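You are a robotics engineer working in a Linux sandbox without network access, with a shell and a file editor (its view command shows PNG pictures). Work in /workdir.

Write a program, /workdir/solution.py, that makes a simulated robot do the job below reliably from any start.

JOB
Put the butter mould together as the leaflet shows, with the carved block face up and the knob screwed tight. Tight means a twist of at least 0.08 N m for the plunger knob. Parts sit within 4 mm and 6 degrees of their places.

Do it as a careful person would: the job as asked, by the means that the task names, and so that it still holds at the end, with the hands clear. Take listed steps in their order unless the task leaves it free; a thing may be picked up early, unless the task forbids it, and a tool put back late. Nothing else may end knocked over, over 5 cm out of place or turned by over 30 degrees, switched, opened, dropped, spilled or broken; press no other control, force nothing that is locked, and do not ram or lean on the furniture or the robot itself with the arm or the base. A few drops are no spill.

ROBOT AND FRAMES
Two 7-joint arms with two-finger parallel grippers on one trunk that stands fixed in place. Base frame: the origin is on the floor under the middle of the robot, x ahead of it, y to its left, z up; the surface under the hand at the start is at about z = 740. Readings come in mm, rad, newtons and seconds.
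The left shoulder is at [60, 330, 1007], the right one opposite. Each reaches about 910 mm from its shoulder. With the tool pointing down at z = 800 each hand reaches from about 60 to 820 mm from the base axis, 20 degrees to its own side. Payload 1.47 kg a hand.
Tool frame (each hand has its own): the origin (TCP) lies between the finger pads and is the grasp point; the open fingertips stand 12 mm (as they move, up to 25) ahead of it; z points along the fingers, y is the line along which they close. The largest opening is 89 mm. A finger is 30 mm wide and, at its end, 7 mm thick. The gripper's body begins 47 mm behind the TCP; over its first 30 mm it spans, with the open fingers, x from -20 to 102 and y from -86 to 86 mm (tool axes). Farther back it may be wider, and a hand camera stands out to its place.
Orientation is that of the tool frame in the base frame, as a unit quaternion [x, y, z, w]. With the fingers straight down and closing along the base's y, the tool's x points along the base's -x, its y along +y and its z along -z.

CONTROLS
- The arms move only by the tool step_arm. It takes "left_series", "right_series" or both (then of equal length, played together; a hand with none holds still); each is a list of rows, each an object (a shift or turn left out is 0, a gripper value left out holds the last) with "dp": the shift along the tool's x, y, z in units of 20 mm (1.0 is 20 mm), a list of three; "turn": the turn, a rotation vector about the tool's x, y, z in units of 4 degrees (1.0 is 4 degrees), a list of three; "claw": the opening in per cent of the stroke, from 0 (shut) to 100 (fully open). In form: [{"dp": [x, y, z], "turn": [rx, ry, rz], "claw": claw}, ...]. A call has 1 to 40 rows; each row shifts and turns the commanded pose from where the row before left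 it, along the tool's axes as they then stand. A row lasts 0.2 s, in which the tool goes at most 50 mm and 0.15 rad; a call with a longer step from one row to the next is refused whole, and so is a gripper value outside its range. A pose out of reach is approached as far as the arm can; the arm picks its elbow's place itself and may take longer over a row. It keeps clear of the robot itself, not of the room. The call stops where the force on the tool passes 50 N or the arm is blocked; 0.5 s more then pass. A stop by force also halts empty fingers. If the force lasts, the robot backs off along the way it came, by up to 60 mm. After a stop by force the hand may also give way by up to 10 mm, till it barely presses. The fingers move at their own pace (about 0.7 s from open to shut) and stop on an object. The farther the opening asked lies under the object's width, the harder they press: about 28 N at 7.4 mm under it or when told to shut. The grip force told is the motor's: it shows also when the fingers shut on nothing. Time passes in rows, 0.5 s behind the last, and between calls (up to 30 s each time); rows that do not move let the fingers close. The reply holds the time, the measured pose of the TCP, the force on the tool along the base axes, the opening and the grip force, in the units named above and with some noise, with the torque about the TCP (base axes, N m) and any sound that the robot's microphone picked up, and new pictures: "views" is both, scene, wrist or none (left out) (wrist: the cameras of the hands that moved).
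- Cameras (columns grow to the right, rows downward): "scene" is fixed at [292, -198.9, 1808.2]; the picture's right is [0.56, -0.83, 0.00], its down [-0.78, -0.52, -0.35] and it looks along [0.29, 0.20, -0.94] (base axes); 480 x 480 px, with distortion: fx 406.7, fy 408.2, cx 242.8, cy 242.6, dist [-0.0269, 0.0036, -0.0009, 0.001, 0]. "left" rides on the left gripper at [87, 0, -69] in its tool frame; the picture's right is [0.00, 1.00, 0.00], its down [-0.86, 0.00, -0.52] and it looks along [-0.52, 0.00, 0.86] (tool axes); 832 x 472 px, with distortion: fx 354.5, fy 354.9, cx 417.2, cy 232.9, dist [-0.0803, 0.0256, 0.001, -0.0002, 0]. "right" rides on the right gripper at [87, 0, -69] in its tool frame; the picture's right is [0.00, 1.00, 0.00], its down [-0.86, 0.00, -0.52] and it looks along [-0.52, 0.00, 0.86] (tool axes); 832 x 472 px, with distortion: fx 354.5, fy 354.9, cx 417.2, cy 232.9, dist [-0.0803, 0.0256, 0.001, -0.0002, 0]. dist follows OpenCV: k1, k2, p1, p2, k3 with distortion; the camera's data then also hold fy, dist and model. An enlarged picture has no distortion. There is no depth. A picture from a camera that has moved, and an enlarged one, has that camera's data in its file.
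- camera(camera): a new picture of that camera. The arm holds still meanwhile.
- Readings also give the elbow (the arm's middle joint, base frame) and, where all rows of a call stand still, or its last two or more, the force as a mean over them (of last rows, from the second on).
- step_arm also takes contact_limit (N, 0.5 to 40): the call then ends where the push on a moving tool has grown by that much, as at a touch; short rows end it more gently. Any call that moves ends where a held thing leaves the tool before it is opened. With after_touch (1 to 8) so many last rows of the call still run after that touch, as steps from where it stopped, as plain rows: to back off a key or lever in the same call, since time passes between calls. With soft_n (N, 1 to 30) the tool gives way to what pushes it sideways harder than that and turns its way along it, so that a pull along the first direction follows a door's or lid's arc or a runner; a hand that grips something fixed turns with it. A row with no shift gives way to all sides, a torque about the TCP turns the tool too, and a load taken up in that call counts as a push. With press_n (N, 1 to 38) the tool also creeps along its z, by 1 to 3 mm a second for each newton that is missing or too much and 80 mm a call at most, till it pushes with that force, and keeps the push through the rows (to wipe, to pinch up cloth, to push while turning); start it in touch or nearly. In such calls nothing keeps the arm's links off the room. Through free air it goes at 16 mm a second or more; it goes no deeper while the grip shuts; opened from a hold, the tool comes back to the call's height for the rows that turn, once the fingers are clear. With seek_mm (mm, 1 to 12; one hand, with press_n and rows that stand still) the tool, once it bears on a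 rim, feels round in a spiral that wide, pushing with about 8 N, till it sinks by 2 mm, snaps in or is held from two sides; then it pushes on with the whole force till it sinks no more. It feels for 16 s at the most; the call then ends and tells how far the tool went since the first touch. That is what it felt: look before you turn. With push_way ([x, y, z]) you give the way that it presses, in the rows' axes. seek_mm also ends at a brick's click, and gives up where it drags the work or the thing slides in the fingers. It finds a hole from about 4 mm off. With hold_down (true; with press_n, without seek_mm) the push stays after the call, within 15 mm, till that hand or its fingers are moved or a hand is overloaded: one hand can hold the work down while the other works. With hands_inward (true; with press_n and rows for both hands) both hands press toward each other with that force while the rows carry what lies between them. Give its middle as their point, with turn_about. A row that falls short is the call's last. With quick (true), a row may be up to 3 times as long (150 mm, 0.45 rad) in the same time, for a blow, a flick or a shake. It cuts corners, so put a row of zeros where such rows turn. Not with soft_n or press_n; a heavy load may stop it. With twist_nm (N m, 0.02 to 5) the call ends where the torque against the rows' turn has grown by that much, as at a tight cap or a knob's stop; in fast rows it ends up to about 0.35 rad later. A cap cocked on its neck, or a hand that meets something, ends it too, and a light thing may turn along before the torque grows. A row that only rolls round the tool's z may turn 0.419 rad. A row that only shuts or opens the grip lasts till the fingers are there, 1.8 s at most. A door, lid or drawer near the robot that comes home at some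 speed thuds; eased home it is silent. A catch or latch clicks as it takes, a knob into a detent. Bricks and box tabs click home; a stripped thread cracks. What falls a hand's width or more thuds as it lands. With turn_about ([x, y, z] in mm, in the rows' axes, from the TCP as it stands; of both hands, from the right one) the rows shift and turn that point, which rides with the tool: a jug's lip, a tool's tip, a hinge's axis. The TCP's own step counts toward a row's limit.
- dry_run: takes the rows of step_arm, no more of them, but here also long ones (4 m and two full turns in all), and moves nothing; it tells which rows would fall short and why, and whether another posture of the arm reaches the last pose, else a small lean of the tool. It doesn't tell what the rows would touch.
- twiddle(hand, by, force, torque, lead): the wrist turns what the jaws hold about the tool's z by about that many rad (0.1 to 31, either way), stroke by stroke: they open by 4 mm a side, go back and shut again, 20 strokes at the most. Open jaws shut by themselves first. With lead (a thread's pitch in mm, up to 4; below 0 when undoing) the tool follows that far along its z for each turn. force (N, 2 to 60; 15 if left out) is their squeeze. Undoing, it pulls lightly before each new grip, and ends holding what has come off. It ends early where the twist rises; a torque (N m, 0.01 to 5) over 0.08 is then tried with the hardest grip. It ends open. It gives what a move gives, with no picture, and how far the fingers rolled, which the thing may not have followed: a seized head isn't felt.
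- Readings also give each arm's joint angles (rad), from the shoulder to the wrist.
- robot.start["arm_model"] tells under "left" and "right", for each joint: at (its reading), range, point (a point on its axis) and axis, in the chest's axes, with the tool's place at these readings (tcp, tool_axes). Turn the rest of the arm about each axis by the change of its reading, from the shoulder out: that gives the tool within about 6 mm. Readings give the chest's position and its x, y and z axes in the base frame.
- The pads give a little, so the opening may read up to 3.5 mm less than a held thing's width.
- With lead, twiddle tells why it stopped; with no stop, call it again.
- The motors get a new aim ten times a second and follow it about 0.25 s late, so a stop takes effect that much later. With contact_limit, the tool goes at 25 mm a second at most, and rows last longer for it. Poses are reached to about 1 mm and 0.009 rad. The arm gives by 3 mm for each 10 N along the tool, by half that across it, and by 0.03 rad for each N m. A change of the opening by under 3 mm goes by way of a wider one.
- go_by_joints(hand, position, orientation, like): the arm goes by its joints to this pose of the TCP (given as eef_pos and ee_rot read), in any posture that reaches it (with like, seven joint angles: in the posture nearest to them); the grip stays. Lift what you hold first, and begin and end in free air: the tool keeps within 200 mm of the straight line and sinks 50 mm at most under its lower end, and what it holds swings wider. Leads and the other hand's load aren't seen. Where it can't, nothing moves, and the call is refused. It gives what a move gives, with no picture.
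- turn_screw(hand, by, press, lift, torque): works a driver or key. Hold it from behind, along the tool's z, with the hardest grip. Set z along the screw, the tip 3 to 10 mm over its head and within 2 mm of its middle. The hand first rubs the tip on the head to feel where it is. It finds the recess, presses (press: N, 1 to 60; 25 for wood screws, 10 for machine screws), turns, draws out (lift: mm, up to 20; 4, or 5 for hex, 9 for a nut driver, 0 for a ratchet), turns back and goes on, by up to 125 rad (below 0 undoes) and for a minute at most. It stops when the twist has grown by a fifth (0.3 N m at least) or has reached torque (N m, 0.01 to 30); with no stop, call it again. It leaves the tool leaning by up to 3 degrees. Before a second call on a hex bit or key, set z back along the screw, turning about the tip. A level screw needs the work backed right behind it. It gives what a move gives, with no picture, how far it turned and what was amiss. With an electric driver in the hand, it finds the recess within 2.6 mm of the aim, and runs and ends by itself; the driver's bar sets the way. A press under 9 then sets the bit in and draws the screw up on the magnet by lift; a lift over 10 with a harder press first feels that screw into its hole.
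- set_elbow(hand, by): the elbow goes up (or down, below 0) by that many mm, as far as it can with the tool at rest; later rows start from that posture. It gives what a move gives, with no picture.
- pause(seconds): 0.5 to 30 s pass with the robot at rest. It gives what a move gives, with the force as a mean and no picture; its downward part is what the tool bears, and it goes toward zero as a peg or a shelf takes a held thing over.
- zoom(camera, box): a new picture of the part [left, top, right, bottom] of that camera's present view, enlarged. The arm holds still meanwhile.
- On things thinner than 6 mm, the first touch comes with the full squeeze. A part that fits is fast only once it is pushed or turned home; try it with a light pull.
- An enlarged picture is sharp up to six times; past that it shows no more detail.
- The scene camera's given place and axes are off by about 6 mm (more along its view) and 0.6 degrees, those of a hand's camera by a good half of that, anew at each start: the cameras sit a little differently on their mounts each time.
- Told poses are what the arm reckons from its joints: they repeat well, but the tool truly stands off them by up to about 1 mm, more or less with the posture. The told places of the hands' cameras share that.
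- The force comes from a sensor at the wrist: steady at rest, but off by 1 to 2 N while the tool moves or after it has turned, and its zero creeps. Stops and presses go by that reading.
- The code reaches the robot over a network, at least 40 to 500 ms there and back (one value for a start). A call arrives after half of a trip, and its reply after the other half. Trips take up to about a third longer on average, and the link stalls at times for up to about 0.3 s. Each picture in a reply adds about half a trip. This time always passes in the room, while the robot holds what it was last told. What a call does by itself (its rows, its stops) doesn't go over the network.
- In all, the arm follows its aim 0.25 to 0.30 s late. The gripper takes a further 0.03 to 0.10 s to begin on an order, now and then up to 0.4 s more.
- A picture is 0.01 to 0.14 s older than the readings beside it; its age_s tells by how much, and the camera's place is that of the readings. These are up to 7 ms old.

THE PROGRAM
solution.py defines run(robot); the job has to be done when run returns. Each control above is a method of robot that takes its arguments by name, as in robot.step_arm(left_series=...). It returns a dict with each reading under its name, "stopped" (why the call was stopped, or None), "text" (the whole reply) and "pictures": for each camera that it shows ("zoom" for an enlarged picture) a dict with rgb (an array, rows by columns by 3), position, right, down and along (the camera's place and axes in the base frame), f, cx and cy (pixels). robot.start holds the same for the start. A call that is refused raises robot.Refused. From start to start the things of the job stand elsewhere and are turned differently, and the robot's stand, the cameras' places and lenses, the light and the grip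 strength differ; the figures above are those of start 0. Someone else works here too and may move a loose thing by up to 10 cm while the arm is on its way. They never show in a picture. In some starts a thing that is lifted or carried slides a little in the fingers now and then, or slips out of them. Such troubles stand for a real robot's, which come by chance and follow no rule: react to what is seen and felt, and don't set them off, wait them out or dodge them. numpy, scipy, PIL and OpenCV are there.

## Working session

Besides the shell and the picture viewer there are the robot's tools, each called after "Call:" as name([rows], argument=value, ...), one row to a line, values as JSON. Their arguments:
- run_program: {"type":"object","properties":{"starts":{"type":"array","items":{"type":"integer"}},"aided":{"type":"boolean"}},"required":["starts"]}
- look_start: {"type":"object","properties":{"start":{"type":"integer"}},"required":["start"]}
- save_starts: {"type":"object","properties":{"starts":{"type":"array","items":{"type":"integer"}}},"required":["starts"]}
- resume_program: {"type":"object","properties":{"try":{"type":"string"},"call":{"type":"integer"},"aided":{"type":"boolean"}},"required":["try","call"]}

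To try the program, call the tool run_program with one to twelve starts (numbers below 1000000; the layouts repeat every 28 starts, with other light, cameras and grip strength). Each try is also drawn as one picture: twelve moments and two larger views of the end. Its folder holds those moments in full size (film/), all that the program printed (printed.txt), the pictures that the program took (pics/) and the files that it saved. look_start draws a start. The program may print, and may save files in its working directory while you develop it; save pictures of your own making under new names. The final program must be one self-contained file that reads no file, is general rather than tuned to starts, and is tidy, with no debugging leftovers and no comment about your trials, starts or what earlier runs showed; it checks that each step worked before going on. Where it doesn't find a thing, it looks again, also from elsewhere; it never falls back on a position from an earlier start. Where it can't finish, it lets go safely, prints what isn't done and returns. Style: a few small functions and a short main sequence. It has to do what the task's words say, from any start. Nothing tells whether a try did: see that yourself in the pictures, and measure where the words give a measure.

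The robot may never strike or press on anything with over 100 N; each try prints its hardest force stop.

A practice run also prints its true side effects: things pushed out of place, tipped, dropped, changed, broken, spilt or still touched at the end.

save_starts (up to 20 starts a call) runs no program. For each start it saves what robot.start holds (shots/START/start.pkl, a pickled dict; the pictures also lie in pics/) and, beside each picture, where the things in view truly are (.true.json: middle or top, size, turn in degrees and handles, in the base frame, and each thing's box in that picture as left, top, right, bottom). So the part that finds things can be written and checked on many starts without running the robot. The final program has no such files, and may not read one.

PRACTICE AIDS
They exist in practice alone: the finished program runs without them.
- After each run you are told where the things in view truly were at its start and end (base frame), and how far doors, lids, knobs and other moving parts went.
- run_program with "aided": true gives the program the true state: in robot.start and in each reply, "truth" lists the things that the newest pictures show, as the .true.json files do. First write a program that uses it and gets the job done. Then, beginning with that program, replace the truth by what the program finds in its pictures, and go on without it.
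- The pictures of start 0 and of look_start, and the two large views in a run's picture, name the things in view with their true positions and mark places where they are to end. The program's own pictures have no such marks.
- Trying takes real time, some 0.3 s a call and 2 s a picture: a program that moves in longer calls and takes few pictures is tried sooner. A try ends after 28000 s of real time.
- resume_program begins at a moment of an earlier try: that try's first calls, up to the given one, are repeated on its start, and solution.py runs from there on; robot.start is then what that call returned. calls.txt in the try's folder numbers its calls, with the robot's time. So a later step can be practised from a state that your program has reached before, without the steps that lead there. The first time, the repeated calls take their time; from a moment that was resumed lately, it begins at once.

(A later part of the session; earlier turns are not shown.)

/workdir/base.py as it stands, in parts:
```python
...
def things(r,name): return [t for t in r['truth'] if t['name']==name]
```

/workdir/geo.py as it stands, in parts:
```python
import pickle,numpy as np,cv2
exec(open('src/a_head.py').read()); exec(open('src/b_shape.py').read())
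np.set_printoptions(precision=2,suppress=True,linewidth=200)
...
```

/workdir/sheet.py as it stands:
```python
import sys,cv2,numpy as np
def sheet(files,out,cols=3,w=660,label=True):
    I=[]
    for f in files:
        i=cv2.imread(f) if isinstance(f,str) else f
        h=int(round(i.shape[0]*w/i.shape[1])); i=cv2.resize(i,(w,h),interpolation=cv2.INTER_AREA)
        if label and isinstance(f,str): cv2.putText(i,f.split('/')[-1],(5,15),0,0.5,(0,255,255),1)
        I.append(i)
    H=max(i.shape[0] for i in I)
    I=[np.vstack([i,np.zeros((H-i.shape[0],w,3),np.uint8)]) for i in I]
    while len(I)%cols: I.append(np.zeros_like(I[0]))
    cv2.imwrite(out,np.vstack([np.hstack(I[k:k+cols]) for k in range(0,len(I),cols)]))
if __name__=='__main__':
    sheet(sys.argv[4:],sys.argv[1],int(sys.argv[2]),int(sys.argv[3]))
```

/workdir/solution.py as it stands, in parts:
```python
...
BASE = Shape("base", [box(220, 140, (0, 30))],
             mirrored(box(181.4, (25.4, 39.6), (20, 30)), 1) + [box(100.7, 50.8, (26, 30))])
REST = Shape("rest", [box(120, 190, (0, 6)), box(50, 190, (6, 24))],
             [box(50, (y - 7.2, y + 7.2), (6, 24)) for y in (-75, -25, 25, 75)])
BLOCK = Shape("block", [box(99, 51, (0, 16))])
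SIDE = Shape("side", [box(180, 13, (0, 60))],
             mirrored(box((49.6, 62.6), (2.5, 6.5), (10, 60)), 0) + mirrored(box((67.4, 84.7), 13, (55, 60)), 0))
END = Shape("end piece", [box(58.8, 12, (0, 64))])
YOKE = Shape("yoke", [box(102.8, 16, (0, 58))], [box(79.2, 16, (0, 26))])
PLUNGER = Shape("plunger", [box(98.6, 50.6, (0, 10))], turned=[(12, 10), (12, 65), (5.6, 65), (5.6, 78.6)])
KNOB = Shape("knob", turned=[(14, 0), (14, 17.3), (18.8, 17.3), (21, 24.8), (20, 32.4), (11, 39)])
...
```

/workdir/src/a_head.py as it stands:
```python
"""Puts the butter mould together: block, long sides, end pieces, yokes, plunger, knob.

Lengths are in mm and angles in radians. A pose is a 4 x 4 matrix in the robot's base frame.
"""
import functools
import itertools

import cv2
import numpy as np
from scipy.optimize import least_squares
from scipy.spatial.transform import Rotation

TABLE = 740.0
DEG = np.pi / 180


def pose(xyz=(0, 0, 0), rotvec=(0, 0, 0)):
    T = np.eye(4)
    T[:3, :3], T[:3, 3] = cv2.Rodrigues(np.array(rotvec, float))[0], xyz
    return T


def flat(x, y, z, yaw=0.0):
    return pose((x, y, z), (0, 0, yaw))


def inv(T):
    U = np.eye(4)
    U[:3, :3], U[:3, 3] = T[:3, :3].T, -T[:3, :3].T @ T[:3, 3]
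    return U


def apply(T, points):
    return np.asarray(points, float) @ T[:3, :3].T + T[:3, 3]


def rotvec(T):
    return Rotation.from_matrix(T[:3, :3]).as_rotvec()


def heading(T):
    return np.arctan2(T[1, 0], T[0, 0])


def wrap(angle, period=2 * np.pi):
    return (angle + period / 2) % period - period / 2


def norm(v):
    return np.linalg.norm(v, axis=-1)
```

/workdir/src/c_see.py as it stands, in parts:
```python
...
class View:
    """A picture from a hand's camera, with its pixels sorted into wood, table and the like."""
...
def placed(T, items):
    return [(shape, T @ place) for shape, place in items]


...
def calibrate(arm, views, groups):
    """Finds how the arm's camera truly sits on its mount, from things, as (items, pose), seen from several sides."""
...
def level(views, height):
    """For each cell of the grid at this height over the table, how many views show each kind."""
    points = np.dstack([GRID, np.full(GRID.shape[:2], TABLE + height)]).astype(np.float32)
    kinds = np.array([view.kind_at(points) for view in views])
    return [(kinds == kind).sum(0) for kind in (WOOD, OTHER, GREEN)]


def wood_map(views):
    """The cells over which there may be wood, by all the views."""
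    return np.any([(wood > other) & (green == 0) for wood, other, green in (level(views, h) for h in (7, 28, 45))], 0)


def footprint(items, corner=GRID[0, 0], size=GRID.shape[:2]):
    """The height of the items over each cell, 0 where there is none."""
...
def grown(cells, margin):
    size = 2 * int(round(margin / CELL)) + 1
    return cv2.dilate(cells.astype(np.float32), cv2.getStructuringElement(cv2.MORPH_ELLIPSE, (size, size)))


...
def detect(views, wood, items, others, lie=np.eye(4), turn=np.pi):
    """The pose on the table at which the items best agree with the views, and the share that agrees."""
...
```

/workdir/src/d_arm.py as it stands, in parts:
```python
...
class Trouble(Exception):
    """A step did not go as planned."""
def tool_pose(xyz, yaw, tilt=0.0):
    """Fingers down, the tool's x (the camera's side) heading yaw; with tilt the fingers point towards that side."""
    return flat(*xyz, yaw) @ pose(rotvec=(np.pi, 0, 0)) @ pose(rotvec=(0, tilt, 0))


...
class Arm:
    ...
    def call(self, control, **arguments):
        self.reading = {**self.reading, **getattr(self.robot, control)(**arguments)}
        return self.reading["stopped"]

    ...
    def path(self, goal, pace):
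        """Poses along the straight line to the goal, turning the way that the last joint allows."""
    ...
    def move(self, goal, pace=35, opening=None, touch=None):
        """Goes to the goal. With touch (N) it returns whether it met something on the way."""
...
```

```bash
cd /workdir; cat src/c_see.py
```

```text
# ---------------------------------------------------------------- seeing

WOOD, OTHER, GREEN, DARK = range(4)
CELL = 2.5
GRID = np.stack(np.meshgrid(np.arange(150, 1050, CELL), np.arange(-750, 750, CELL), indexing="ij"), -1)


class View:
    """A picture from a hand's camera, with its pixels sorted into wood, table and the like."""

    def __init__(self, arm, picture):
        self.arm, self.lens, self.tool = arm, picture, arm.tool
        axes = Rotation.from_matrix(np.c_[picture["right"], picture["down"], picture["along"]])
        self.told = pose(picture["position"], axes.as_rotvec())
        self.fingers = fingers(round(arm.opening)), self.tool
        rgb = picture["rgb"].astype(np.float32)
        self.tone = cv2.GaussianBlur(np.sqrt(rgb), (0, 0), 0.7)
        smooth = cv2.GaussianBlur(rgb, (0, 0), 0.8) + 4
        red = np.log(smooth[..., 0] / smooth[..., 1])
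        green = red < min(np.percentile(red, 3) + 0.08, -0.09)
        red -= np.median(red[green]) if green.any() else -0.19
        self.kind = np.select([red > 0.225, red < 0.07, smooth[..., 1] < 0.45 * np.percentile(smooth[..., 1], 70)],
                              [WOOD, GREEN, DARK], OTHER).astype(np.uint8)

    @property
    def camera(self):
        return self.told @ self.arm.mount

    def project(self, points, camera=None):
        p = apply(inv(self.camera if camera is None else camera), points)
        x, y = ((p[..., k] / p[..., 2].clip(1)).clip(-2, 2) for k in (0, 1))
        k1, k2, p1, p2, _ = self.lens["dist"]
        r2 = x * x + y * y
        gain = 1 + k1 * r2 + k2 * r2 * r2
        return np.stack([self.lens["f"] * (x * gain + 2 * p1 * x * y + p2 * (r2 + 2 * x * x)) + self.lens["cx"],
                         self.lens["fy"] * (y * gain + 2 * p2 * x * y + p1 * (r2 + 2 * y * y)) + self.lens["cy"]], -1)

    def kind_at(self, points):
        at = np.atleast_2d(self.project(points).astype(np.float32).T)
        return cv2.remap(self.kind, np.atleast_2d(at[0]), np.atleast_2d(at[1]), cv2.INTER_NEAREST,
                         borderValue=DARK).T.reshape(points.shape[:-1])

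    def visible(self, items, others):
        """The outline points of the items, a list of (shape, pose), that nothing known hides."""
        eye, found = self.camera[:3, 3], []
        for shape, T in items:
            step = np.clip(norm(eye - T[:3, 3]) / 70, 1.5, 5)
            points, tangents, outward = shape.outline(apply(inv(T), eye), step)
            found.append((apply(T, points), tangents @ T[:3, :3].T, outward @ T[:3, :3].T))
        found = np.concatenate(found, 1)
        at = self.project(found[0])
        found = found[:, ((at > 5) & (at < np.array(self.kind.shape[::-1]) - 6)).all(1)]
        for shape, T in [*items, *others, self.fingers]:
            found = found[:, ~shape.hides(apply(inv(T), found[0] + 0.1 * found[2]), apply(inv(T), eye))]
        return found

    def edges(self, points, tangents, reach):
        """Across each point: the line's normal, and strength and exact offset of the edges within reach pixels."""
        at = self.project(points)
        along = self.project(points + 0.1 * tangents) - at
        along /= norm(along)[:, None] + 1e-12
        normal, offsets = along[:, ::-1] * (-1, 1), np.arange(-reach - 2, reach + 3)
        probe = (at[:, None, None] + offsets[:, None, None] * normal[:, None, None]
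                 + np.linspace(-2, 2, 3)[:, None] * along[:, None, None]).reshape(len(at), -1, 2).astype(np.float32)
        tone = cv2.remap(self.tone, probe[..., 0], probe[..., 1], cv2.INTER_CUBIC, borderMode=cv2.BORDER_REPLICATE)
        tone = tone.reshape(len(at), -1, 3, 3).mean(2)
        slope = norm(tone[:, 2:] - tone[:, :-2]) / 2
        a, b, c = slope[:, :-2], slope[:, 1:-1], slope[:, 2:]
        strength = ((b >= a) & (b > c)) * (b - 0.08).clip(0) / (b + 0.15)
        return normal, strength, offsets[2:-2] + (0.5 * (a - c) / np.minimum(a - 2 * b + c, -1e-6)).clip(-0.5, 0.5)


def placed(T, items):
    return [(shape, T @ place) for shape, place in items]


def gather(views, items, T, others, slack, sigmas):
    """Edge profiles round the items at T, and how each point shifts across its line as T changes by its slack."""
    rows = []
    for view in views:
        points, tangents, _ = view.visible(placed(T, items), others)
        if len(points) > 5:
            shifts = [view.project(apply(T @ pose(*(1e-3 * d).reshape(2, 3)) @ inv(T), points)) for d in np.diag(slack)]
            rows.append((view, points, tangents, (np.stack(shifts, 1) - view.project(points)[:, None]) * 1e3))
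    if not rows:
        return None
    reach = int(min(3 + sigmas * np.percentile(np.concatenate([norm(norm(r[3])) for r in rows]), 80), 70))
    found = []
    for view, points, tangents, shifts in rows:
        normal, strength, offset = view.edges(points, tangents, reach)
        found.append((np.einsum("nkd,nd->nk", shifts, normal), strength, offset))
    return [np.concatenate(f) for f in zip(*found)]


def nearest_edges(strength, offset, guess, width):
    """For each point the edge that best suits the guessed offset: its offset and its weight."""
    weight = strength / (1 + ((offset - guess[:, None]) / width) ** 2) ** 2
    best = np.arange(len(guess)), weight.argmax(1)
    return offset[best], weight[best]


def settle(shift, strength, offset, change, prior, widths):
    """Robust least squares for the change of pose, in units of its slack; also how well the edges then agree."""
    for width in widths:
        seen, weight = nearest_edges(strength, offset, shift @ change, width)
        change = np.linalg.solve(shift.T @ (shift * weight[:, None]) + np.eye(6), shift.T @ (weight * seen) - prior)
    return change, nearest_edges(strength, offset, shift @ change, 1.2)[1].mean()


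def search(shift, strength, offset):
    """The change of pose, within about two slacks, that lays the outline on the most edges."""
    every = slice(None, None, 1 + len(shift) // 400)
    shift, strength, offset = shift[every], strength[every], offset[every]
    reach = strength.shape[1] // 2
    near = cv2.GaussianBlur(cv2.dilate(strength.astype(np.float32), np.ones((1, 3))), (15, 1), 0.6 + reach / 25)
    tries = np.random.default_rng(0).normal(size=(4000, 6)) * np.linspace(0, 1.3, 4000)[:, None] ** 0.4
    at = (tries @ shift.T + reach + 0.5).astype(int).clip(0, 2 * reach)
    best = np.argsort(-near[np.arange(len(shift)), at].mean(1))[:16]
    return max((settle(shift, strength, offset, c, 0, (4, 2.5, 1.5, 1.2)) for c in tries[best]), key=lambda s: s[1])[0]


def fit(views, items, T, others=(), slack=(3, 3, 0.5, 0, 0, 2.5 * DEG)):
    """Lays rigidly joined items on the pictures' edges near pose T. Returns the pose and the share that agrees."""
    slack, total = np.array(slack, float), np.zeros(6)
    for sigmas in (2, 0, 0):
        seen = gather(views, items, T, others, slack, sigmas)
        if seen is None:
            return T, 0.0
        change = search(*seen) if sigmas else settle(*seen, np.zeros(6), total, (1.5, 1, 0.8))[0]
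        T, total = T @ pose(*(change * slack).reshape(2, 3)), total + change
    return T, agreement(views, placed(T, items), others)


def agreement(views, items, others=()):
    """The share of the items' outline that lies on edges, less the share under which the table shows."""
    marks = []
    for view in views:
        points, tangents, outward = view.visible(items, others)
        if len(points) > 5:
            _, strength, offset = view.edges(points, tangents, 3)
            weight = nearest_edges(strength, offset, np.zeros(len(points)), 1.8)[1]
            marks.append((weight / 0.3).clip(0, 1) - (view.kind_at(points - 2 * outward) == GREEN))
    marks = np.concatenate(marks + [np.zeros(8)])
    return float(marks.mean())


def calibrate(arm, views, groups):
    """Finds how the arm's camera truly sits on its mount, from things, as (items, pose), seen from several sides."""
    seen = []
    for view, (n, (items, T)) in itertools.product([v for v in views if v.arm is arm], enumerate(groups)):
        others = [item for m, (i, U) in enumerate(groups) if m != n for item in placed(U, i)]
        loose = 5 if len(groups) == 1 else 1.5
        U, share = fit([view], items, T, others, (loose, loose, loose * 0.7, 0.3 * DEG, 0.3 * DEG, loose * 0.3 * DEG))
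        points, tangents, _ = view.visible(placed(U, items), others)
        if share > 0.55 and len(points) > 40:
            normal, strength, offset = view.edges(points, tangents, 3)
            off, weight = nearest_edges(strength, offset, np.zeros(len(points)), 1)
            seen.append((view, n, apply(T @ inv(U), points), view.project(points) + off[:, None] * normal,
                         normal * np.sqrt(weight)[:, None]))
    slack = np.r_[[3] * 3, [0.35 * DEG] * 3, [5, 5, 3 * DEG] * len(groups)]

    def misfit(x):
        change = (x * slack).reshape(-1, 3)
        moves = [T @ flat(dx, dy, 0, turn) @ inv(T) for (_, T), (dx, dy, turn) in zip(groups, change[2:])]
        return np.concatenate([x] + [
            0.4 * ((view.project(apply(moves[n], points), view.told @ pose(*change[:2])) - at) * normal).sum(1)
            for view, n, points, at, normal in seen])

    arm.mount = pose(*(least_squares(misfit, np.zeros(len(slack)), loss="soft_l1").x * slack)[:6].reshape(2, 3))


def level(views, height):
    """For each cell of the grid at this height over the table, how many views show each kind."""
    points = np.dstack([GRID, np.full(GRID.shape[:2], TABLE + height)]).astype(np.float32)
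    kinds = np.array([view.kind_at(points) for view in views])
    return [(kinds == kind).sum(0) for kind in (WOOD, OTHER, GREEN)]


def wood_map(views):
    """The cells over which there may be wood, by all the views."""
    return np.any([(wood > other) & (green == 0) for wood, other, green in (level(views, h) for h in (7, 28, 45))], 0)


def footprint(items, corner=GRID[0, 0], size=GRID.shape[:2]):
    """The height of the items over each cell, 0 where there is none."""
    heights = np.zeros(size, np.float32)
    for points in sorted((apply(T, shape.points) for shape, T in items), key=lambda p: p[:, 2].max()):
        hull = cv2.convexHull(np.round(16 * (points[:, :2] - corner)[:, ::-1] / CELL).astype(np.int32))
        cv2.fillConvexPoly(heights, hull, float(points[:, 2].max() - TABLE), shift=4)
    return heights


def grown(cells, margin):
    size = 2 * int(round(margin / CELL)) + 1
    return cv2.dilate(cells.astype(np.float32), cv2.getStructuringElement(cv2.MORPH_ELLIPSE, (size, size)))


def guesses(wood, items, lie, turn, count=4):
    """Poses at which the items, lying as told, best fill a patch of wood with no wood round it."""
    radius = max(norm(apply(lie @ T, shape.points)[:, :2]).max() for shape, T in items) + 16
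    half, scores = int(radius / CELL), []
    yaws = np.arange(0, turn, min(7 / radius, 12 * DEG)) if turn else [0]
    for yaw in yaws:
        inside = footprint(placed(flat(0, 0, TABLE, yaw) @ lie, items), -half * CELL, (2 * half + 1,) * 2) > 0
        ring = grown(inside, 12) - grown(inside, 3)
        scores.append(cv2.filter2D(wood, -1, np.float32(inside / inside.sum() - ring / ring.sum())))
    best, found = np.max(scores, 0), []
    while len(found) < count and best.max() > 0.45:
        i, j = np.unravel_index(best.argmax(), best.shape)
        found.append(flat(*GRID[i, j], TABLE, yaws[np.argmax([s[i, j] for s in scores])]))
        best[norm(GRID - GRID[i, j]) < 0.6 * radius] = 0
    return found


def detect(views, wood, items, others, lie=np.eye(4), turn=np.pi):
    """The pose on the table at which the items best agree with the views, and the share that agrees."""
    free = np.float32(wood & (grown(footprint(others), 3) == 0))
    lying = placed(lie, items)
    fits = [fit(views, lying, T, others, (4, 4, 0.3, 0, 0, 4 * DEG * bool(turn))) for T in guesses(free, items, lie, turn)]
    T, share = max(fits, key=lambda f: f[1], default=(np.eye(4), 0))
    return T @ lie, share
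```

```bash
cd /workdir; cat src/d_arm.py; cat main.py; cat dev.py; cat t1.py
```

```text
# ---------------------------------------------------------------- arms

STRETCH = 640.0
OPEN = 88.8


class Trouble(Exception):
    """A step did not go as planned."""


def tool_pose(xyz, yaw, tilt=0.0):
    """Fingers down, the tool's x (the camera's side) heading yaw; with tilt the fingers point towards that side."""
    return flat(*xyz, yaw) @ pose(rotvec=(np.pi, 0, 0)) @ pose(rotvec=(0, tilt, 0))


def lifted(T, height):
    return pose((0, 0, height)) @ T


class Arm:
    def __init__(self, robot, name):
        self.robot, self.name, self.reading = robot, name, robot.start
        self.shoulder = np.add(robot.start["chest position"], robot.start["arm_model"][name]["point"][1])
        self.outward = np.sign(self.shoulder[1])
        self.mount = np.eye(4)
        self.aim = self.tool

    @property
    def tool(self):
        turn = Rotation.from_quat(self.reading[self.name + "_ee_rot"])
        return pose(self.reading[self.name + "_eef_pos"], turn.as_rotvec())

    @property
    def opening(self):
        return self.reading[self.name + "_grip_width"]

    def call(self, control, **arguments):
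        self.reading = {**self.reading, **getattr(self.robot, control)(**arguments)}
        return self.reading["stopped"]

    def step(self, rows, **options):
        return self.call("step_arm", **{self.name + "_series": rows}, **options)

    def unrolled(self, xyz, axis):
        """The tool's pose with this place and axis when the last joint is at its middle."""
        out = (xyz - 247 * axis - self.shoulder) * (1, 1, 0)
        y = np.cross(axis, out / norm(out) - (0, 0, 0.45))
        T = pose(xyz)
        T[:3, :3] = np.c_[np.cross(y, axis) / norm(y), y / norm(y), axis]
        return T

    def roll(self, T):
        return heading(inv(self.unrolled(T[:3, 3], T[:3, 2])) @ T)

    def wrist(self, T):
        return apply(self.unrolled(T[:3, 3], T[:3, 2]), (-76, 0, -247))

    def stretch(self, T):
        return norm(self.wrist(T) - self.shoulder)

    def reaches(self, T, spare=0):
        return self.stretch(T) < STRETCH - spare and abs(self.roll(T)) < 140 * DEG

    def path(self, goal, pace):
        """Poses along the straight line to the goal, turning the way that the last joint allows."""
        start = self.aim
        rolls = np.array([self.roll(start), self.roll(goal)])
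        turn = abs(rolls[1] - rolls[0]) + norm(rotvec(inv(start) @ goal))
        n = int(max(norm(goal[:3, 3] - start[:3, 3]) / pace, turn / min(0.2, pace / 100))) + 1
        while True:
            poses = [start]
            for s in np.arange(1, n + 1) / n:
                between = (1 - s) * start + s * goal
                T = self.unrolled(between[:3, 3], between[:3, 2] / norm(between[:3, 2]))
                poses.append(T @ flat(0, 0, 0, rolls @ (1 - s, s)))
            if max(norm(rotvec(inv(a) @ b)) for a, b in zip(poses, poses[1:])) < 0.145:
                return poses
            n += 1 + n // 8

    def move(self, goal, pace=35, opening=None, touch=None):
        """Goes to the goal. With touch (N) it returns whether it met something on the way."""
        poses = self.path(goal, pace)
        grip = {} if opening is None else {"claw": float(np.clip(100 * opening / OPEN, 0, 100))}
        rows = [{"dp": (d[:3, 3] / 20).tolist(), "turn": (rotvec(d) / (4 * DEG)).tolist(), **grip}
                for d in (inv(a) @ b for a, b in zip(poses, poses[1:]))]
        for first in range(0, len(rows), 40):
            stopped = self.step(rows[first:first + 40], **({"contact_limit": touch} if touch else {}))
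            if stopped and touch and "as much as was asked" in stopped:
                way = goal[:3, 3] - poses[0][:3, 3]
                share = np.clip((self.tool - poses[0])[:3, 3] @ way / (way @ way), 0, 1)
                self.aim = poses[int(round(share * len(rows)))].copy()
                self.aim[:3, 3] = poses[0][:3, 3] + share * way
                return True
            if stopped:
                self.aim = self.tool
                raise Trouble(f"the {self.name} arm stopped: {stopped}")
        self.aim, off = goal, inv(goal) @ self.tool
        if norm(off[:3, 3]) > 6 or norm(rotvec(off)) > 3 * DEG:
            self.aim = self.tool
            raise Trouble(f"the {self.name} arm fell short of its aim")
        return False

    def grip(self, opening):
        self.step([{"claw": float(np.clip(100 * opening / OPEN, 0, 100))}, {}])

    def unwind(self):
        """Goes, from free air, to its resting place beside the work, with the elbow up."""
        goal = tool_pose((400, 430 * self.outward, 1030), 0)
        self.call("go_by_joints", hand=self.name, position=goal[:3, 3].tolist(),
                  orientation=Rotation.from_matrix(goal[:3, :3]).as_quat().tolist(), like=[0, -0.3, 0, 2.1, 0, 1.3, 0])
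        self.aim = goal


import pickle,time
SURVEY=[((600,350,1040),0,25),((480,420,1060),90,0),((600,100,1040),-23,28),((480,-120,1060),-100,15)]
def run(robot):
    t0=time.time()
    arms=[Arm(robot,n) for n in ('left','right')]
    for a in arms: a.unwind()
    out=[]
    for a in arms:
        for (x,y,z),yaw,tilt in SURVEY:
            T=tool_pose((x,y*a.outward,z),yaw*a.outward*DEG,tilt*DEG)
            a.move(T,opening=10,pace=45)
            a.call('camera',camera=a.name)
            out.append((a.name,a.reading))
            if 0: print(a.name,a.stretch(T).round(),a.roll(T).round(2),a.reading[a.name+'_joint angles'])
        a.unwind()
    pickle.dump(out,open('survey.pkl','wb'))
    print(time.time()-t0,[t for n,r in out for t in r['truth'] if t['name']=='leaflet'][:1])
import pickle,glob,time,json,sys
for f in ['a_head','b_shape','c_see']: exec(compile(open(f'src/{f}.py').read(),f,'exec'))
from sheet import sheet
np.set_printoptions(precision=2,suppress=True,linewidth=200)
class FA:
    def __init__(s,n): s.name=n; s.mount=np.eye(4)
def mkview(arm,r):
    n=arm.name; arm.tool=pose(r[n+'_eef_pos'],Rotation.from_quat(r[n+'_ee_rot']).as_rotvec()); arm.opening=r[n+'_grip_width']
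    return View(arm,r['pictures'][n])
def draw(view,items,others=(),scale=2):
    im=cv2.resize(view.lens['rgb'][:,:,::-1],None,fx=scale,fy=scale,interpolation=cv2.INTER_CUBIC)
    P=view.visible(items,others)[0]
    for u,v in (view.project(P)+0.5)*scale-0.5: cv2.circle(im,(int(round(u)),int(round(v))),1,(0,0,255),-1)
    return im
exec(open('dev.py').read())
I=np.eye(4)
RACK=[(REST,I),(END,flat(0,-75,6)),(END,flat(0,-25,6)),(SIDE,flat(0,25,6,np.pi)),(SIDE,flat(0,75,6,np.pi))]
for f in sorted(glob.glob('runs/01[01]_start*'))[int(sys.argv[1]):int(sys.argv[2])]:
    t0=time.time()
    S=pickle.load(open(f+'/survey.pkl','rb')); arms={n:FA(n) for n in ('left','right')}
    truth={}
    for n,r in S:
        for t in r['truth']: truth[(t['name'],tuple(t['centre']))]=t
    V=[mkview(arms[n],r) for n,r in S]
    T,sh=detect(V,wood_map(V),[(BASE,I)],[]); s0=sh
    for a in arms.values(): calibrate(a,V,[([(BASE,I)],T)])
    m1=[np.r_[a.mount[:3,3],rotvec(a.mount)/DEG] for a in arms.values()]
    wood=wood_map(V); G=[]; out=[]
    for items,turn in [([(BASE,I)],np.pi),(RACK,2*np.pi),([(PLUNGER,I)],np.pi),([(BLOCK,I)],np.pi),([(YOKE,I)],np.pi),([(YOKE,I)],np.pi),([(KNOB,I)],0)]:
        T,sh=detect(V,wood,items,[i for g,U in G for i in placed(U,g)],turn=turn); G.append((items,T))
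        t=min([t for t in truth.values() if items[0][0].name in t['name']],key=lambda t:norm(np.array(t['centre'][:2])-T[:2,3]))
        out.append(f"{items[0][0].name} {sh:.2f} {norm(T[:2,3]-t['centre'][:2]):.1f} {wrap(heading(T)-t['yaw']*DEG,turn or 1e-9)/DEG:.1f}")
    for a in arms.values(): calibrate(a,V,G)
    print(f[5:],f'{time.time()-t0:.0f}s {s0:.2f}',' | '.join(out))
    for m,a in zip(m1,arms.values()): print('    ',m,np.r_[a.mount[:3,3],rotvec(a.mount)/DEG])
```

View /workdir/start0/pics/000_scene.png

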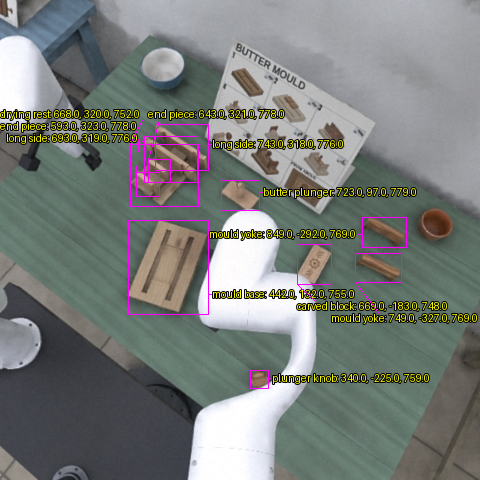

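```bash
cd /workdir; ls runs; ls v | head -50; cat sheet.py; python3 - <<'E'
import json,glob
for n in range(28):
    f=glob.glob(f'shots/{n}/pics/*scene.true.json') or glob.glob(f'shots/{n}/*scene*.true.json')
    if n==0: print(f); 
    t=json.load(open(f[0]))
    t=t['things'] if isinstance(t,dict) and 'things' in t else t
    if n==0: print(t)
E
```

```text
003_start9
004_start9
005_start9
006_start23
007_start9
008_start9
009_start4
010_start4
011_start0
011_start11
011_start18
011_start19
011_start22
011_start23
011_start24
011_start26
011_start8
a.png
b.png
leaf.png
scenes.png
scenes2.png
import sys,cv2,numpy as np
def sheet(files,out,cols=3,w=660,label=True):
    I=[]
    for f in files:
        i=cv2.imread(f) if isinstance(f,str) else f
        h=int(round(i.shape[0]*w/i.shape[1])); i=cv2.resize(i,(w,h),interpolation=cv2.INTER_AREA)
        if label and isinstance(f,str): cv2.putText(i,f.split('/')[-1],(5,15),0,0.5,(0,255,255),1)
        I.append(i)
    H=max(i.shape[0] for i in I)
    I=[np.vstack([i,np.zeros((H-i.shape[0],w,3),np.uint8)]) for i in I]
    while len(I)%cols: I.append(np.zeros_like(I[0]))
    cv2.imwrite(out,np.vstack([np.hstack(I[k:k+cols]) for k in range(0,len(I),cols)]))
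if __name__=='__main__':
    sheet(sys.argv[4:],sys.argv[1],int(sys.argv[2]),int(sys.argv[3]))
['shots/0/pics/000_scene.true.json']
[{'name': 'mould base', 'centre': [442.0, 132.0, 755.0], 'size': [220.0, 140.0, 30.0], 'yaw': 17.0, 'tilt': 0, 'foot_top_z': [740.0, 770.0], 'box': [128, 220, 208, 314]}, {'name': 'carved block', 'centre': [669.0, -183.0, 748.0], 'size': [99.0, 51.0, 16.0], 'yaw': 4.0, 'tilt': 0, 'foot_top_z': [740.0, 756.0], 'box': [297, 244, 331, 284]}, {'name': 'long side', 'centre': [693.0, 319.0, 776.0], 'size': [180.0, 13.0, 60.0], 'yaw': 88.0, 'tilt': 0, 'foot_top_z': [746.0, 806.0], 'box': [144, 136, 197, 182]}, {'name': 'end piece', 'centre': [593.0, 323.0, 778.0], 'size': [59.0, 12.0, 64.0], 'yaw': -92.0, 'tilt': 0, 'foot_top_z': [746.0, 810.0], 'box': [136, 172, 159, 196]}, {'name': 'mould yoke', 'centre': [849.0, -292.0, 769.0], 'size': [103.0, 16.0, 58.0], 'yaw': 94.0, 'tilt': 0, 'foot_top_z': [740.0, 798.0], 'box': [362, 217, 406, 247]}, {'name': 'long side', 'centre': [743.0, 318.0, 776.0], 'size': [180.0, 13.0, 60.0], 'yaw': 88.0, 'tilt': 0, 'foot_top_z': [746.0, 806.0], 'box': [155, 124, 208, 170]}, {'name': 'end piece', 'centre': [643.0, 321.0, 778.0], 'size': [59.0, 12.0, 64.0], 'yaw': -92.0, 'tilt': 0, 'foot_top_z': [746.0, 810.0], 'box': [148, 159, 170, 182]}, {'name': 'mould yoke', 'centre': [749.0, -327.0, 769.0], 'size': [103.0, 16.0, 58.0], 'yaw': -83.0, 'tilt': 0, 'foot_top_z': [740.0, 798.0], 'box': [355, 253, 401, 282]}, {'name': 'butter plunger', 'centre': [723.0, 97.0, 779.0], 'size': [98.0, 50.0, 79.0], 'yaw': 87.0, 'tilt': 0, 'foot_top_z': [740.0, 819.0], 'box': [221, 180, 259, 210]}, {'name': 'plunger knob', 'centre': [340.0, -225.0, 759.0], 'size': [42.0, 42.0, 39.0], 'yaw': 0.0, 'tilt': 0, 'foot_top_z': [740.0, 779.0], 'box':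 [250, 370, 268, 388]}, {'name': 'drying rest', 'centre': [668.0, 320.0, 752.0], 'size': [120.0, 190.0, 24.0], 'yaw': -92.0, 'tilt': 0, 'foot_top_z': [740.0, 764.0], 'box': [130, 144, 198, 206]}]
```

```bash
cd /workdir; cat > layouts.py <<'E'
import json,glob,pickle
L={}
for n in range(28):
    T={}
    for f in glob.glob(f'shots/{n}/pics/*.true.json'):
        for t in json.load(open(f)): T[(t['name'],tuple(t['centre']))]=t
    L[n]=list(T.values())
if __name__=='__main__':
    for n in L:
        s=f'{n:2d}'
        for name in ['mould base','drying rest','carved block','butter plunger','mould yoke','plunger knob']:
            for t in L[n]:
                if t['name']==name: s+=f" {name.split()[1][:2]}({t['centre'][0]:.0f},{t['centre'][1]:.0f},{t['yaw']:.0f})"
        print(s)
    print({t['name'] for n in L for t in L[n]})
    for n in L: print(n,[(t['name'],t['centre'][:2],t['yaw']) for t in L[n] if t['name'] not in ['mould base','drying rest','carved block','butter plunger','mould yoke','plunger knob','long side','end piece']],end='; ')
E
python3 layouts.py
```

```text
Traceback (most recent call last):
  File "/workdir/layouts.py", line 6, in <module>
    for t in json.load(open(f)): T[(t['name'],tuple(t['centre']))]=t
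                                    ~^^^^^^^^
TypeError: string indices must be integers, not 'str'
```

```bash
cd /workdir; sed -i "s/for t in json.load(open(f)): T/for t in (lambda j: j['things'] if isinstance(j,dict) else j)(json.load(open(f))): T/" layouts.py; python3 layouts.py
```

```text
 0 ba(442,132,17) re(668,320,-92) bl(669,-183,4) pl(723,97,87) yo(849,-292,94) yo(749,-327,-83) kn(340,-225,0)
 1 ba(463,29,-56) re(613,285,-73) bl(564,-184,-112) pl(705,-83,55) yo(444,-308,-168) yo(658,-441,17) kn(745,-281,106)
 2 ba(631,2,-129) bl(635,-236,40) pl(842,-385,107) yo(382,-109,-49) yo(456,-350,-155) kn(772,-215,4)
 3 ba(507,100,3) re(587,347,-84) bl(706,173,-18) pl(764,-90,-104) yo(685,-391,131) yo(770,-242,42) kn(870,-256,-170)
 4 ba(441,136,4) re(510,325,-84) bl(671,-55,-144) pl(705,-193,13) yo(538,-64,100) yo(443,-89,-94) kn(611,104,118)
 5 ba(635,53,167) bl(438,-13,-78) pl(498,-205,19) yo(555,-379,147) yo(770,-351,-146) kn(603,-166,21)
 6 ba(672,42,116) re(555,306,-63) bl(799,-269,-43) pl(564,-194,171) yo(740,-157,-25) yo(526,20,88) kn(488,-273,-19)
 7 ba(535,41,179) re(679,288,-66) bl(769,-42,-10) pl(572,-217,4) yo(749,-154,10) yo(858,-232,15) kn(587,-113,-148)
 8 ba(689,-41,-99) re(642,289,-129) bl(441,-30,57) pl(834,-271,172) yo(443,-206,-129) yo(583,-430,115) kn(711,-420,-52)
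 9 ba(481,-1,-156) re(632,201,-79) bl(569,-234,-18) pl(694,-10,20) yo(498,-138,6) yo(682,-432,86) kn(695,-205,42)
10 ba(516,125,-179) re(530,341,-95) bl(388,-124,163) pl(605,-67,88) yo(700,-208,134) yo(612,-369,69) kn(784,-190,177)
11 ba(627,31,-81) bl(410,35,-61) pl(783,-392,-9) yo(631,-170,144) yo(494,-305,32) kn(448,-170,178)
12 ba(699,108,169) bl(468,86,13) pl(498,-201,81) yo(528,-36,-174) yo(786,-109,160) kn(652,-125,121)
13 ba(558,107,-12) re(557,348,-101) bl(417,-240,43) pl(740,95,76) yo(611,-52,47) yo(659,-154,-153) kn(648,-325,-130)
14 ba(445,204,-177) re(626,399,-83) bl(758,-342,157) pl(711,169,-85) yo(558,-337,38) yo(513,3,-166) kn(670,-10,27)
15 ba(505,207,107) re(664,437,-101) bl(711,-30,118) pl(765,200,-74) yo(592,-101,-171) yo(588,-184,81) kn(438,-3,146)
16 ba(612,52,77) re(538,324,-97) bl(514,-294,-84) pl(601,-165,-77) yo(504,-172,-63) yo(723,-268,-139) kn(816,-129,164)
17 ba(406,176,-78) bl(585,25,-75) pl(819,-185,-113) yo(557,-118,-32) yo(647,-291,117) kn(685,59,-9)
18 ba(501,109,156) re(642,344,-125) bl(896,-163,-105) pl(640,-203,144) yo(719,48,83) yo(419,-275,-78) kn(800,-317,89)
19 ba(659,112,-177) bl(515,-93,-46) pl(740,-176,90) yo(597,-258,19) yo(606,-336,142) kn(803,-297,68)
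20 ba(537,-4,91) re(627,253,-111) bl(598,-408,-162) pl(734,95,-176) yo(678,-213,127) yo(470,-365,108) kn(775,-361,170)
21 ba(554,-7,-78) bl(692,-117,84) pl(642,-342,-27) yo(683,-478,114) yo(470,-275,-111) kn(760,-343,-12)
22 ba(626,-9,61) bl(840,21,-27) pl(765,-422,-31) yo(454,-316,-100) yo(827,-326,7) kn(841,-122,18)
23 ba(747,100,174) re(611,326,-88) bl(665,-119,30) pl(537,97,32) yo(545,-311,175) yo(655,-288,99) kn(493,-99,122)
24 ba(459,242,-169) re(605,448,-117) bl(693,161,-126) pl(616,-27,-42) yo(717,-146,116) yo(502,-145,-85) kn(564,-237,-22)
25 ba(508,-29,-84) bl(641,-242,-47) pl(492,-296,-119) yo(635,-408,2) yo(746,-283,58) kn(668,-10,-178)
26 ba(497,-94,-165) re(625,238,-119) bl(562,-257,26) pl(728,-309,112) yo(542,-387,-23) yo(578,-489,-9) kn(773,-441,89)
27 ba(535,-6,146) bl(496,-393,112) pl(745,-233,121) yo(609,-200,99) yo(735,-432,-158) kn(548,-250,-142)
{'long side', 'mould base', 'end piece', 'butter plunger', 'carved block', 'plunger knob', 'mould yoke', 'drying rest'}
0 []; 1 []; 2 []; 3 []; 4 []; 5 []; 6 []; 7 []; 8 []; 9 []; 10 []; 11 []; 12 []; 13 []; 14 []; 15 []; 16 []; 17 []; 18 []; 19 []; 20 []; 21 []; 22 []; 23 []; 24 []; 25 []; 26 []; 27 []; 
```

```bash
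cd /workdir; python3 - <<'E'
import re
s=open('src/a_head.py').read()
s=s.replace("DEG = np.pi / 180\n","DEG = np.pi / 180\nSAME = np.eye(4)\n")
s=s.replace('''def wrap(angle''','''def upright(T):
    return flat(*T[:3, 3], heading(T))


def lifted(T, height):
    return pose((0, 0, height)) @ T


def wrap(angle''')
open('src/a_head.py','w').write(s)
s=open('src/d_arm.py').read()
s=s.replace('''def lifted(T, height):
    return pose((0, 0, height)) @ T


''','')
s=s.replace('''        self.mount = np.eye(4)
        self.aim = self.tool
''','''        self.mount, self.aim, self.parked = SAME, self.tool, False
        self.part, self.hold = None, SAME
''')
s=s.replace('''    def unrolled(self''','''    def look(self):
        self.call("camera", camera=self.name)
        return View(self, self.reading["pictures"][self.name])

    def unrolled(self''')
s=s.replace('''        poses = self.path(goal, pace)
''','''        poses, self.parked = self.path(goal, pace), False
''')
s=s.replace('''    def unwind(self):
        """Goes, from free air, to its resting place beside the work, with the elbow up."""
        goal = tool_pose((400, 430 * self.outward, 1030), 0)
''','''    @property
    def home(self):
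        return tool_pose((400, 430 * self.outward, 1030), 0)

    def unwind(self):
        """Goes, from free air, to its resting place beside the work, with the elbow up."""
        goal = self.home
''')
s=s.replace("        self.aim = goal\n\n\n","        self.aim, self.parked = goal, True\n\n\n")
open('src/d_arm.py','w').write(s)
E
cat > src/e_bench.py <<'E'
# ---------------------------------------------------------------- the bench

RACK = [(END, flat(0, -75, 6)), (END, flat(0, -25, 6)), (SIDE, flat(0, 25, 6, np.pi)), (SIDE, flat(0, 75, 6, np.pi))]
SURVEY = [((600, 350, 1040), 0, 36), ((540, 230, 1060), 95, 12), ((600, 80, 1040), -23, 28), ((480, -120, 1060), -100, 15)]
SURE = 0.55


class Thing:
    """A shape where it was last seen, with the parts that sit in it."""

    def __init__(self, shape, T, fitted=()):
        self.shape, self.pose, self.fitted = shape, T, list(fitted)

    @property
    def items(self):
        return [(self.shape, SAME), *self.fitted]


class Bench:
    """The two arms and what is known of the things on the table."""

    def __init__(self, robot):
        self.arms = [Arm(robot, name) for name in ("left", "right")]
        self.things, self.base, self.clutter = [], None, None

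    def others(self, *but):
        return [item for thing in self.things if thing not in but for item in placed(thing.pose, thing.items)]

    def heights(self, *but):
        return grown(footprint(self.others(*but)), 5)


def at_cells(grid, points):
    cells = np.round((points[..., :2] - GRID[0, 0]) / CELL).astype(int).clip(0, np.array(grid.shape) - 1)
    return grid[cells[..., 0], cells[..., 1]]


def distance_to(cells):
    return CELL * cv2.distanceTransform(np.uint8(cells == 0), cv2.DIST_L2, 5)


def survey(bench):
    """Pictures of the whole table from both hands."""
    views = []
    for arm in bench.arms:
        make_room(bench, arm)
        for (x, y, z), yaw, tilt in SURVEY:
            arm.move(tool_pose((x, y * arm.outward, z), yaw * arm.outward * DEG, tilt * DEG), 45, opening=10)
            views.append(arm.look())
    return views


def make_room(bench, arm):
    for other in bench.arms:
        if other is not arm and not other.parked:
            park(other)


def park(arm):
    arm.move(lifted(arm.aim, max(0, 930 - arm.aim[2, 3])), 40)
    arm.move(arm.home, 45)
    arm.parked = True


def take_stock(bench):
    """Finds the parts, and whatever else stands on the table."""
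    views = survey(bench)
    base, _ = detect(views, wood_map(views), [(BASE, SAME)], [])
    for arm in bench.arms:
        calibrate(arm, views, [([(BASE, SAME)], base)])
    wood, bench.things = wood_map(views), []
    for shape in (BASE, REST, PLUNGER, BLOCK, YOKE, YOKE, KNOB):
        thing = Thing(shape, SAME, RACK if shape is REST else ())
        thing.pose, share = detect(views, wood, thing.items, bench.others(), turn={REST: 2 * np.pi, KNOB: 0}.get(shape, np.pi))
        if share < SURE:
            raise Trouble(f"the {shape.name} is not found")
        bench.things.append(thing)
    for arm in bench.arms:
        calibrate(arm, views, [(thing.items, thing.pose) for thing in bench.things])
    for thing in bench.things:
        thing.pose, _ = fit(views, thing.items, thing.pose, bench.others(thing))
    bench.base, rest = bench.things[:2]
    bench.things += [Thing(shape, T) for shape, T in placed(rest.pose, rest.fitted)]
    rest.fitted = []
    clutter = (level(views, 0)[GREEN] == 0) & (grown(footprint(bench.others()), 20) == 0)
    clutter = cv2.morphologyEx(np.uint8(clutter), cv2.MORPH_OPEN, np.ones((9, 9)))
    bench.clutter = distance_to(clutter) - distance_to(1 - clutter)


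E
cat > main.py <<'E'

import pickle,time
def run(robot):
    t0=time.time()
    bench=Bench(robot)
    for a in bench.arms: a.unwind()
    out=[]
    look=Arm.look
    def rec(self):
        v=look(self); out.append((self.name,self.reading)); return v
    Arm.look=rec
    survey(bench)
    pickle.dump(out,open('survey.pkl','wb'))
    print(time.time()-t0)
E
cat src/*.py main.py > solution.py
```

```text
(no output)
```

Call:
run_program(starts=[18,22,15,9], aided=true)

```text
start 18: the program ran to its end; ended at 43 s after 20 calls; force stops 0; side effects: none; picture: runs/012_start18/film.png
truly, at the start (base frame, mm): mould base middle [501.0, 109.0, 755.0], turned 156.0 degrees; carved block middle [896.0, -163.0, 748.0], turned -105.0 degrees; long side middle [663.0, 330.0, 776.0], turned 55.0 degrees; end piece middle [581.0, 386.0, 778.0], turned -125.0 degrees; mould yoke middle [719.0, 48.0, 769.0], turned 83.0 degrees; long side middle [704.0, 301.0, 776.0], turned 55.0 degrees; end piece middle [622.0, 358.0, 778.0], turned -125.0 degrees; mould yoke middle [419.0, -275.0, 769.0], turned -78.0 degrees; butter plunger middle [640.0, -203.0, 779.0], turned 144.0 degrees; plunger knob middle [800.0, -317.0, 759.0], turned 89.0 degrees; drying rest middle [642.0, 344.0, 752.0], turned -125.0 degrees
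truly, at the end (base frame, mm): mould base middle [501.0, 109.0, 755.0], turned 156.0 degrees; carved block middle [896.0, -163.0, 748.0], turned -105.0 degrees; long side middle [663.0, 330.0, 776.0], turned 55.0 degrees; end piece middle [581.0, 386.0, 778.0], turned -125.0 degrees; mould yoke middle [719.0, 48.0, 769.0], turned 83.0 degrees; long side middle [704.0, 301.0, 776.0], turned 55.0 degrees; end piece middle [622.0, 358.0, 778.0], turned -125.0 degrees; mould yoke middle [419.0, -275.0, 769.0], turned -78.0 degrees; butter plunger middle [640.0, -203.0, 779.0], turned 144.0 degrees; plunger knob middle [800.0, -317.0, 759.0], turned 89.0 degrees; drying rest middle [642.0, 344.0, 752.0], turned -125.0 degrees
51.87529516220093

start 22: the program ran to its end; ended at 44 s after 20 calls; force stops 0; side effects: none; picture: runs/012_start22/film.png
truly, at the start (base frame, mm): mould base middle [626.0, -9.0, 755.0], turned 61.0 degrees; carved block middle [840.0, 21.0, 748.0], turned -27.0 degrees; long side middle [701.0, 247.0, 776.0], turned 54.0 degrees; end piece middle [620.0, 306.0, 778.0], turned -126.0 degrees; mould yoke middle [454.0, -316.0, 769.0], turned -100.0 degrees; long side middle [741.0, 218.0, 776.0], turned 54.0 degrees; end piece middle [661.0, 277.0, 778.0], turned -126.0 degrees; mould yoke middle [827.0, -326.0, 769.0], turned 7.0 degrees; butter plunger middle [765.0, -422.0, 779.0], turned -31.0 degrees; plunger knob middle [841.0, -122.0, 759.0], turned 18.0 degrees
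truly, at the end (base frame, mm): mould base middle [626.0, -9.0, 755.0], turned 61.0 degrees; carved block middle [840.0, 21.0, 748.0], turned -27.0 degrees; long side middle [701.0, 247.0, 776.0], turned 54.0 degrees; end piece middle [620.0, 306.0, 778.0], turned -126.0 degrees; mould yoke middle [454.0, -316.0, 769.0], turned -100.0 degrees; long side middle [741.0, 218.0, 776.0], turned 54.0 degrees; end piece middle [661.0, 277.0, 778.0], turned -126.0 degrees; mould yoke middle [827.0, -326.0, 769.0], turned 7.0 degrees; butter plunger middle [765.0, -422.0, 779.0], turned -31.0 degrees; plunger knob middle [841.0, -122.0, 759.0], turned 18.0 degrees; drying rest middle [681.0, 262.0, 752.0], turned -126.0 degrees
51.94265818595886

start 15: the program ran to its end; ended at 46 s after 20 calls; force stops 0; side effects: none; picture: runs/012_start15/film.png
truly, at the start (base frame, mm): mould base middle [505.0, 207.0, 755.0], turned 107.0 degrees; carved block middle [711.0, -30.0, 748.0], turned 118.0 degrees; long side middle [689.0, 433.0, 776.0], turned 79.0 degrees; end piece middle [591.0, 452.0, 778.0], turned -101.0 degrees; mould yoke middle [592.0, -101.0, 769.0], turned -171.0 degrees; long side middle [738.0, 423.0, 776.0], turned 79.0 degrees; end piece middle [640.0, 442.0, 778.0], turned -101.0 degrees; mould yoke middle [588.0, -184.0, 769.0], turned 81.0 degrees; butter plunger middle [765.0, 200.0, 779.0], turned -74.0 degrees; plunger knob middle [438.0, -3.0, 759.0], turned 146.0 degrees; drying rest middle [664.0, 437.0, 752.0], turned -101.0 degrees
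truly, at the end (base frame, mm): mould base middle [505.0, 207.0, 755.0], turned 107.0 degrees; carved block middle [711.0, -30.0, 748.0], turned 118.0 degrees; long side middle [689.0, 433.0, 776.0], turned 79.0 degrees; end piece middle [591.0, 452.0, 778.0], turned -101.0 degrees; mould yoke middle [592.0, -101.0, 769.0], turned -171.0 degrees; long side middle [738.0, 423.0, 776.0], turned 79.0 degrees; end piece middle [640.0, 442.0, 778.0], turned -101.0 degrees; mould yoke middle [588.0, -184.0, 769.0], turned 81.0 degrees; butter plunger middle [765.0, 200.0, 779.0], turned -74.0 degrees; plunger knob middle [438.0, -3.0, 759.0], turned 146.0 degrees; drying rest middle [664.0, 437.0, 752.0], turned -101.0 degrees
53.58660626411438

start 9: the program ran to its end; ended at 45 s after 20 calls; force stops 0; side effects: none; picture: runs/012_start9/film.png
truly, at the start (base frame, mm): mould base middle [481.0, -1.0, 755.0], turned -156.0 degrees; carved block middle [569.0, -234.0, 748.0], turned -18.0 degrees; long side middle [657.0, 206.0, 776.0], turned 101.0 degrees; end piece middle [559.0, 187.0, 778.0], turned -79.0 degrees; mould yoke middle [498.0, -138.0, 769.0], turned 6.0 degrees; long side middle [706.0, 215.0, 776.0], turned 101.0 degrees; end piece middle [608.0, 197.0, 778.0], turned -79.0 degrees; mould yoke middle [682.0, -432.0, 769.0], turned 86.0 degrees; butter plunger middle [694.0, -10.0, 779.0], turned 20.0 degrees; plunger knob middle [695.0, -205.0, 759.0], turned 42.0 degrees; drying rest middle [632.0, 201.0, 752.0], turned -79.0 degrees
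truly, at the end (base frame, mm): mould base middle [481.0, -1.0, 755.0], turned -156.0 degrees; carved block middle [569.0, -234.0, 748.0], turned -18.0 degrees; long side middle [657.0, 206.0, 776.0], turned 101.0 degrees; end piece middle [559.0, 187.0, 778.0], turned -79.0 degrees; mould yoke middle [498.0, -138.0, 769.0], turned 6.0 degrees; long side middle [706.0, 215.0, 776.0], turned 101.0 degrees; end piece middle [608.0, 197.0, 778.0], turned -79.0 degrees; mould yoke middle [682.0, -432.0, 769.0], turned 86.0 degrees; butter plunger middle [694.0, -10.0, 779.0], turned 20.0 degrees; plunger knob middle [695.0, -205.0, 759.0], turned 42.0 degrees; drying rest middle [632.0, 201.0, 752.0], turned -79.0 degrees
53.35694336891174
```

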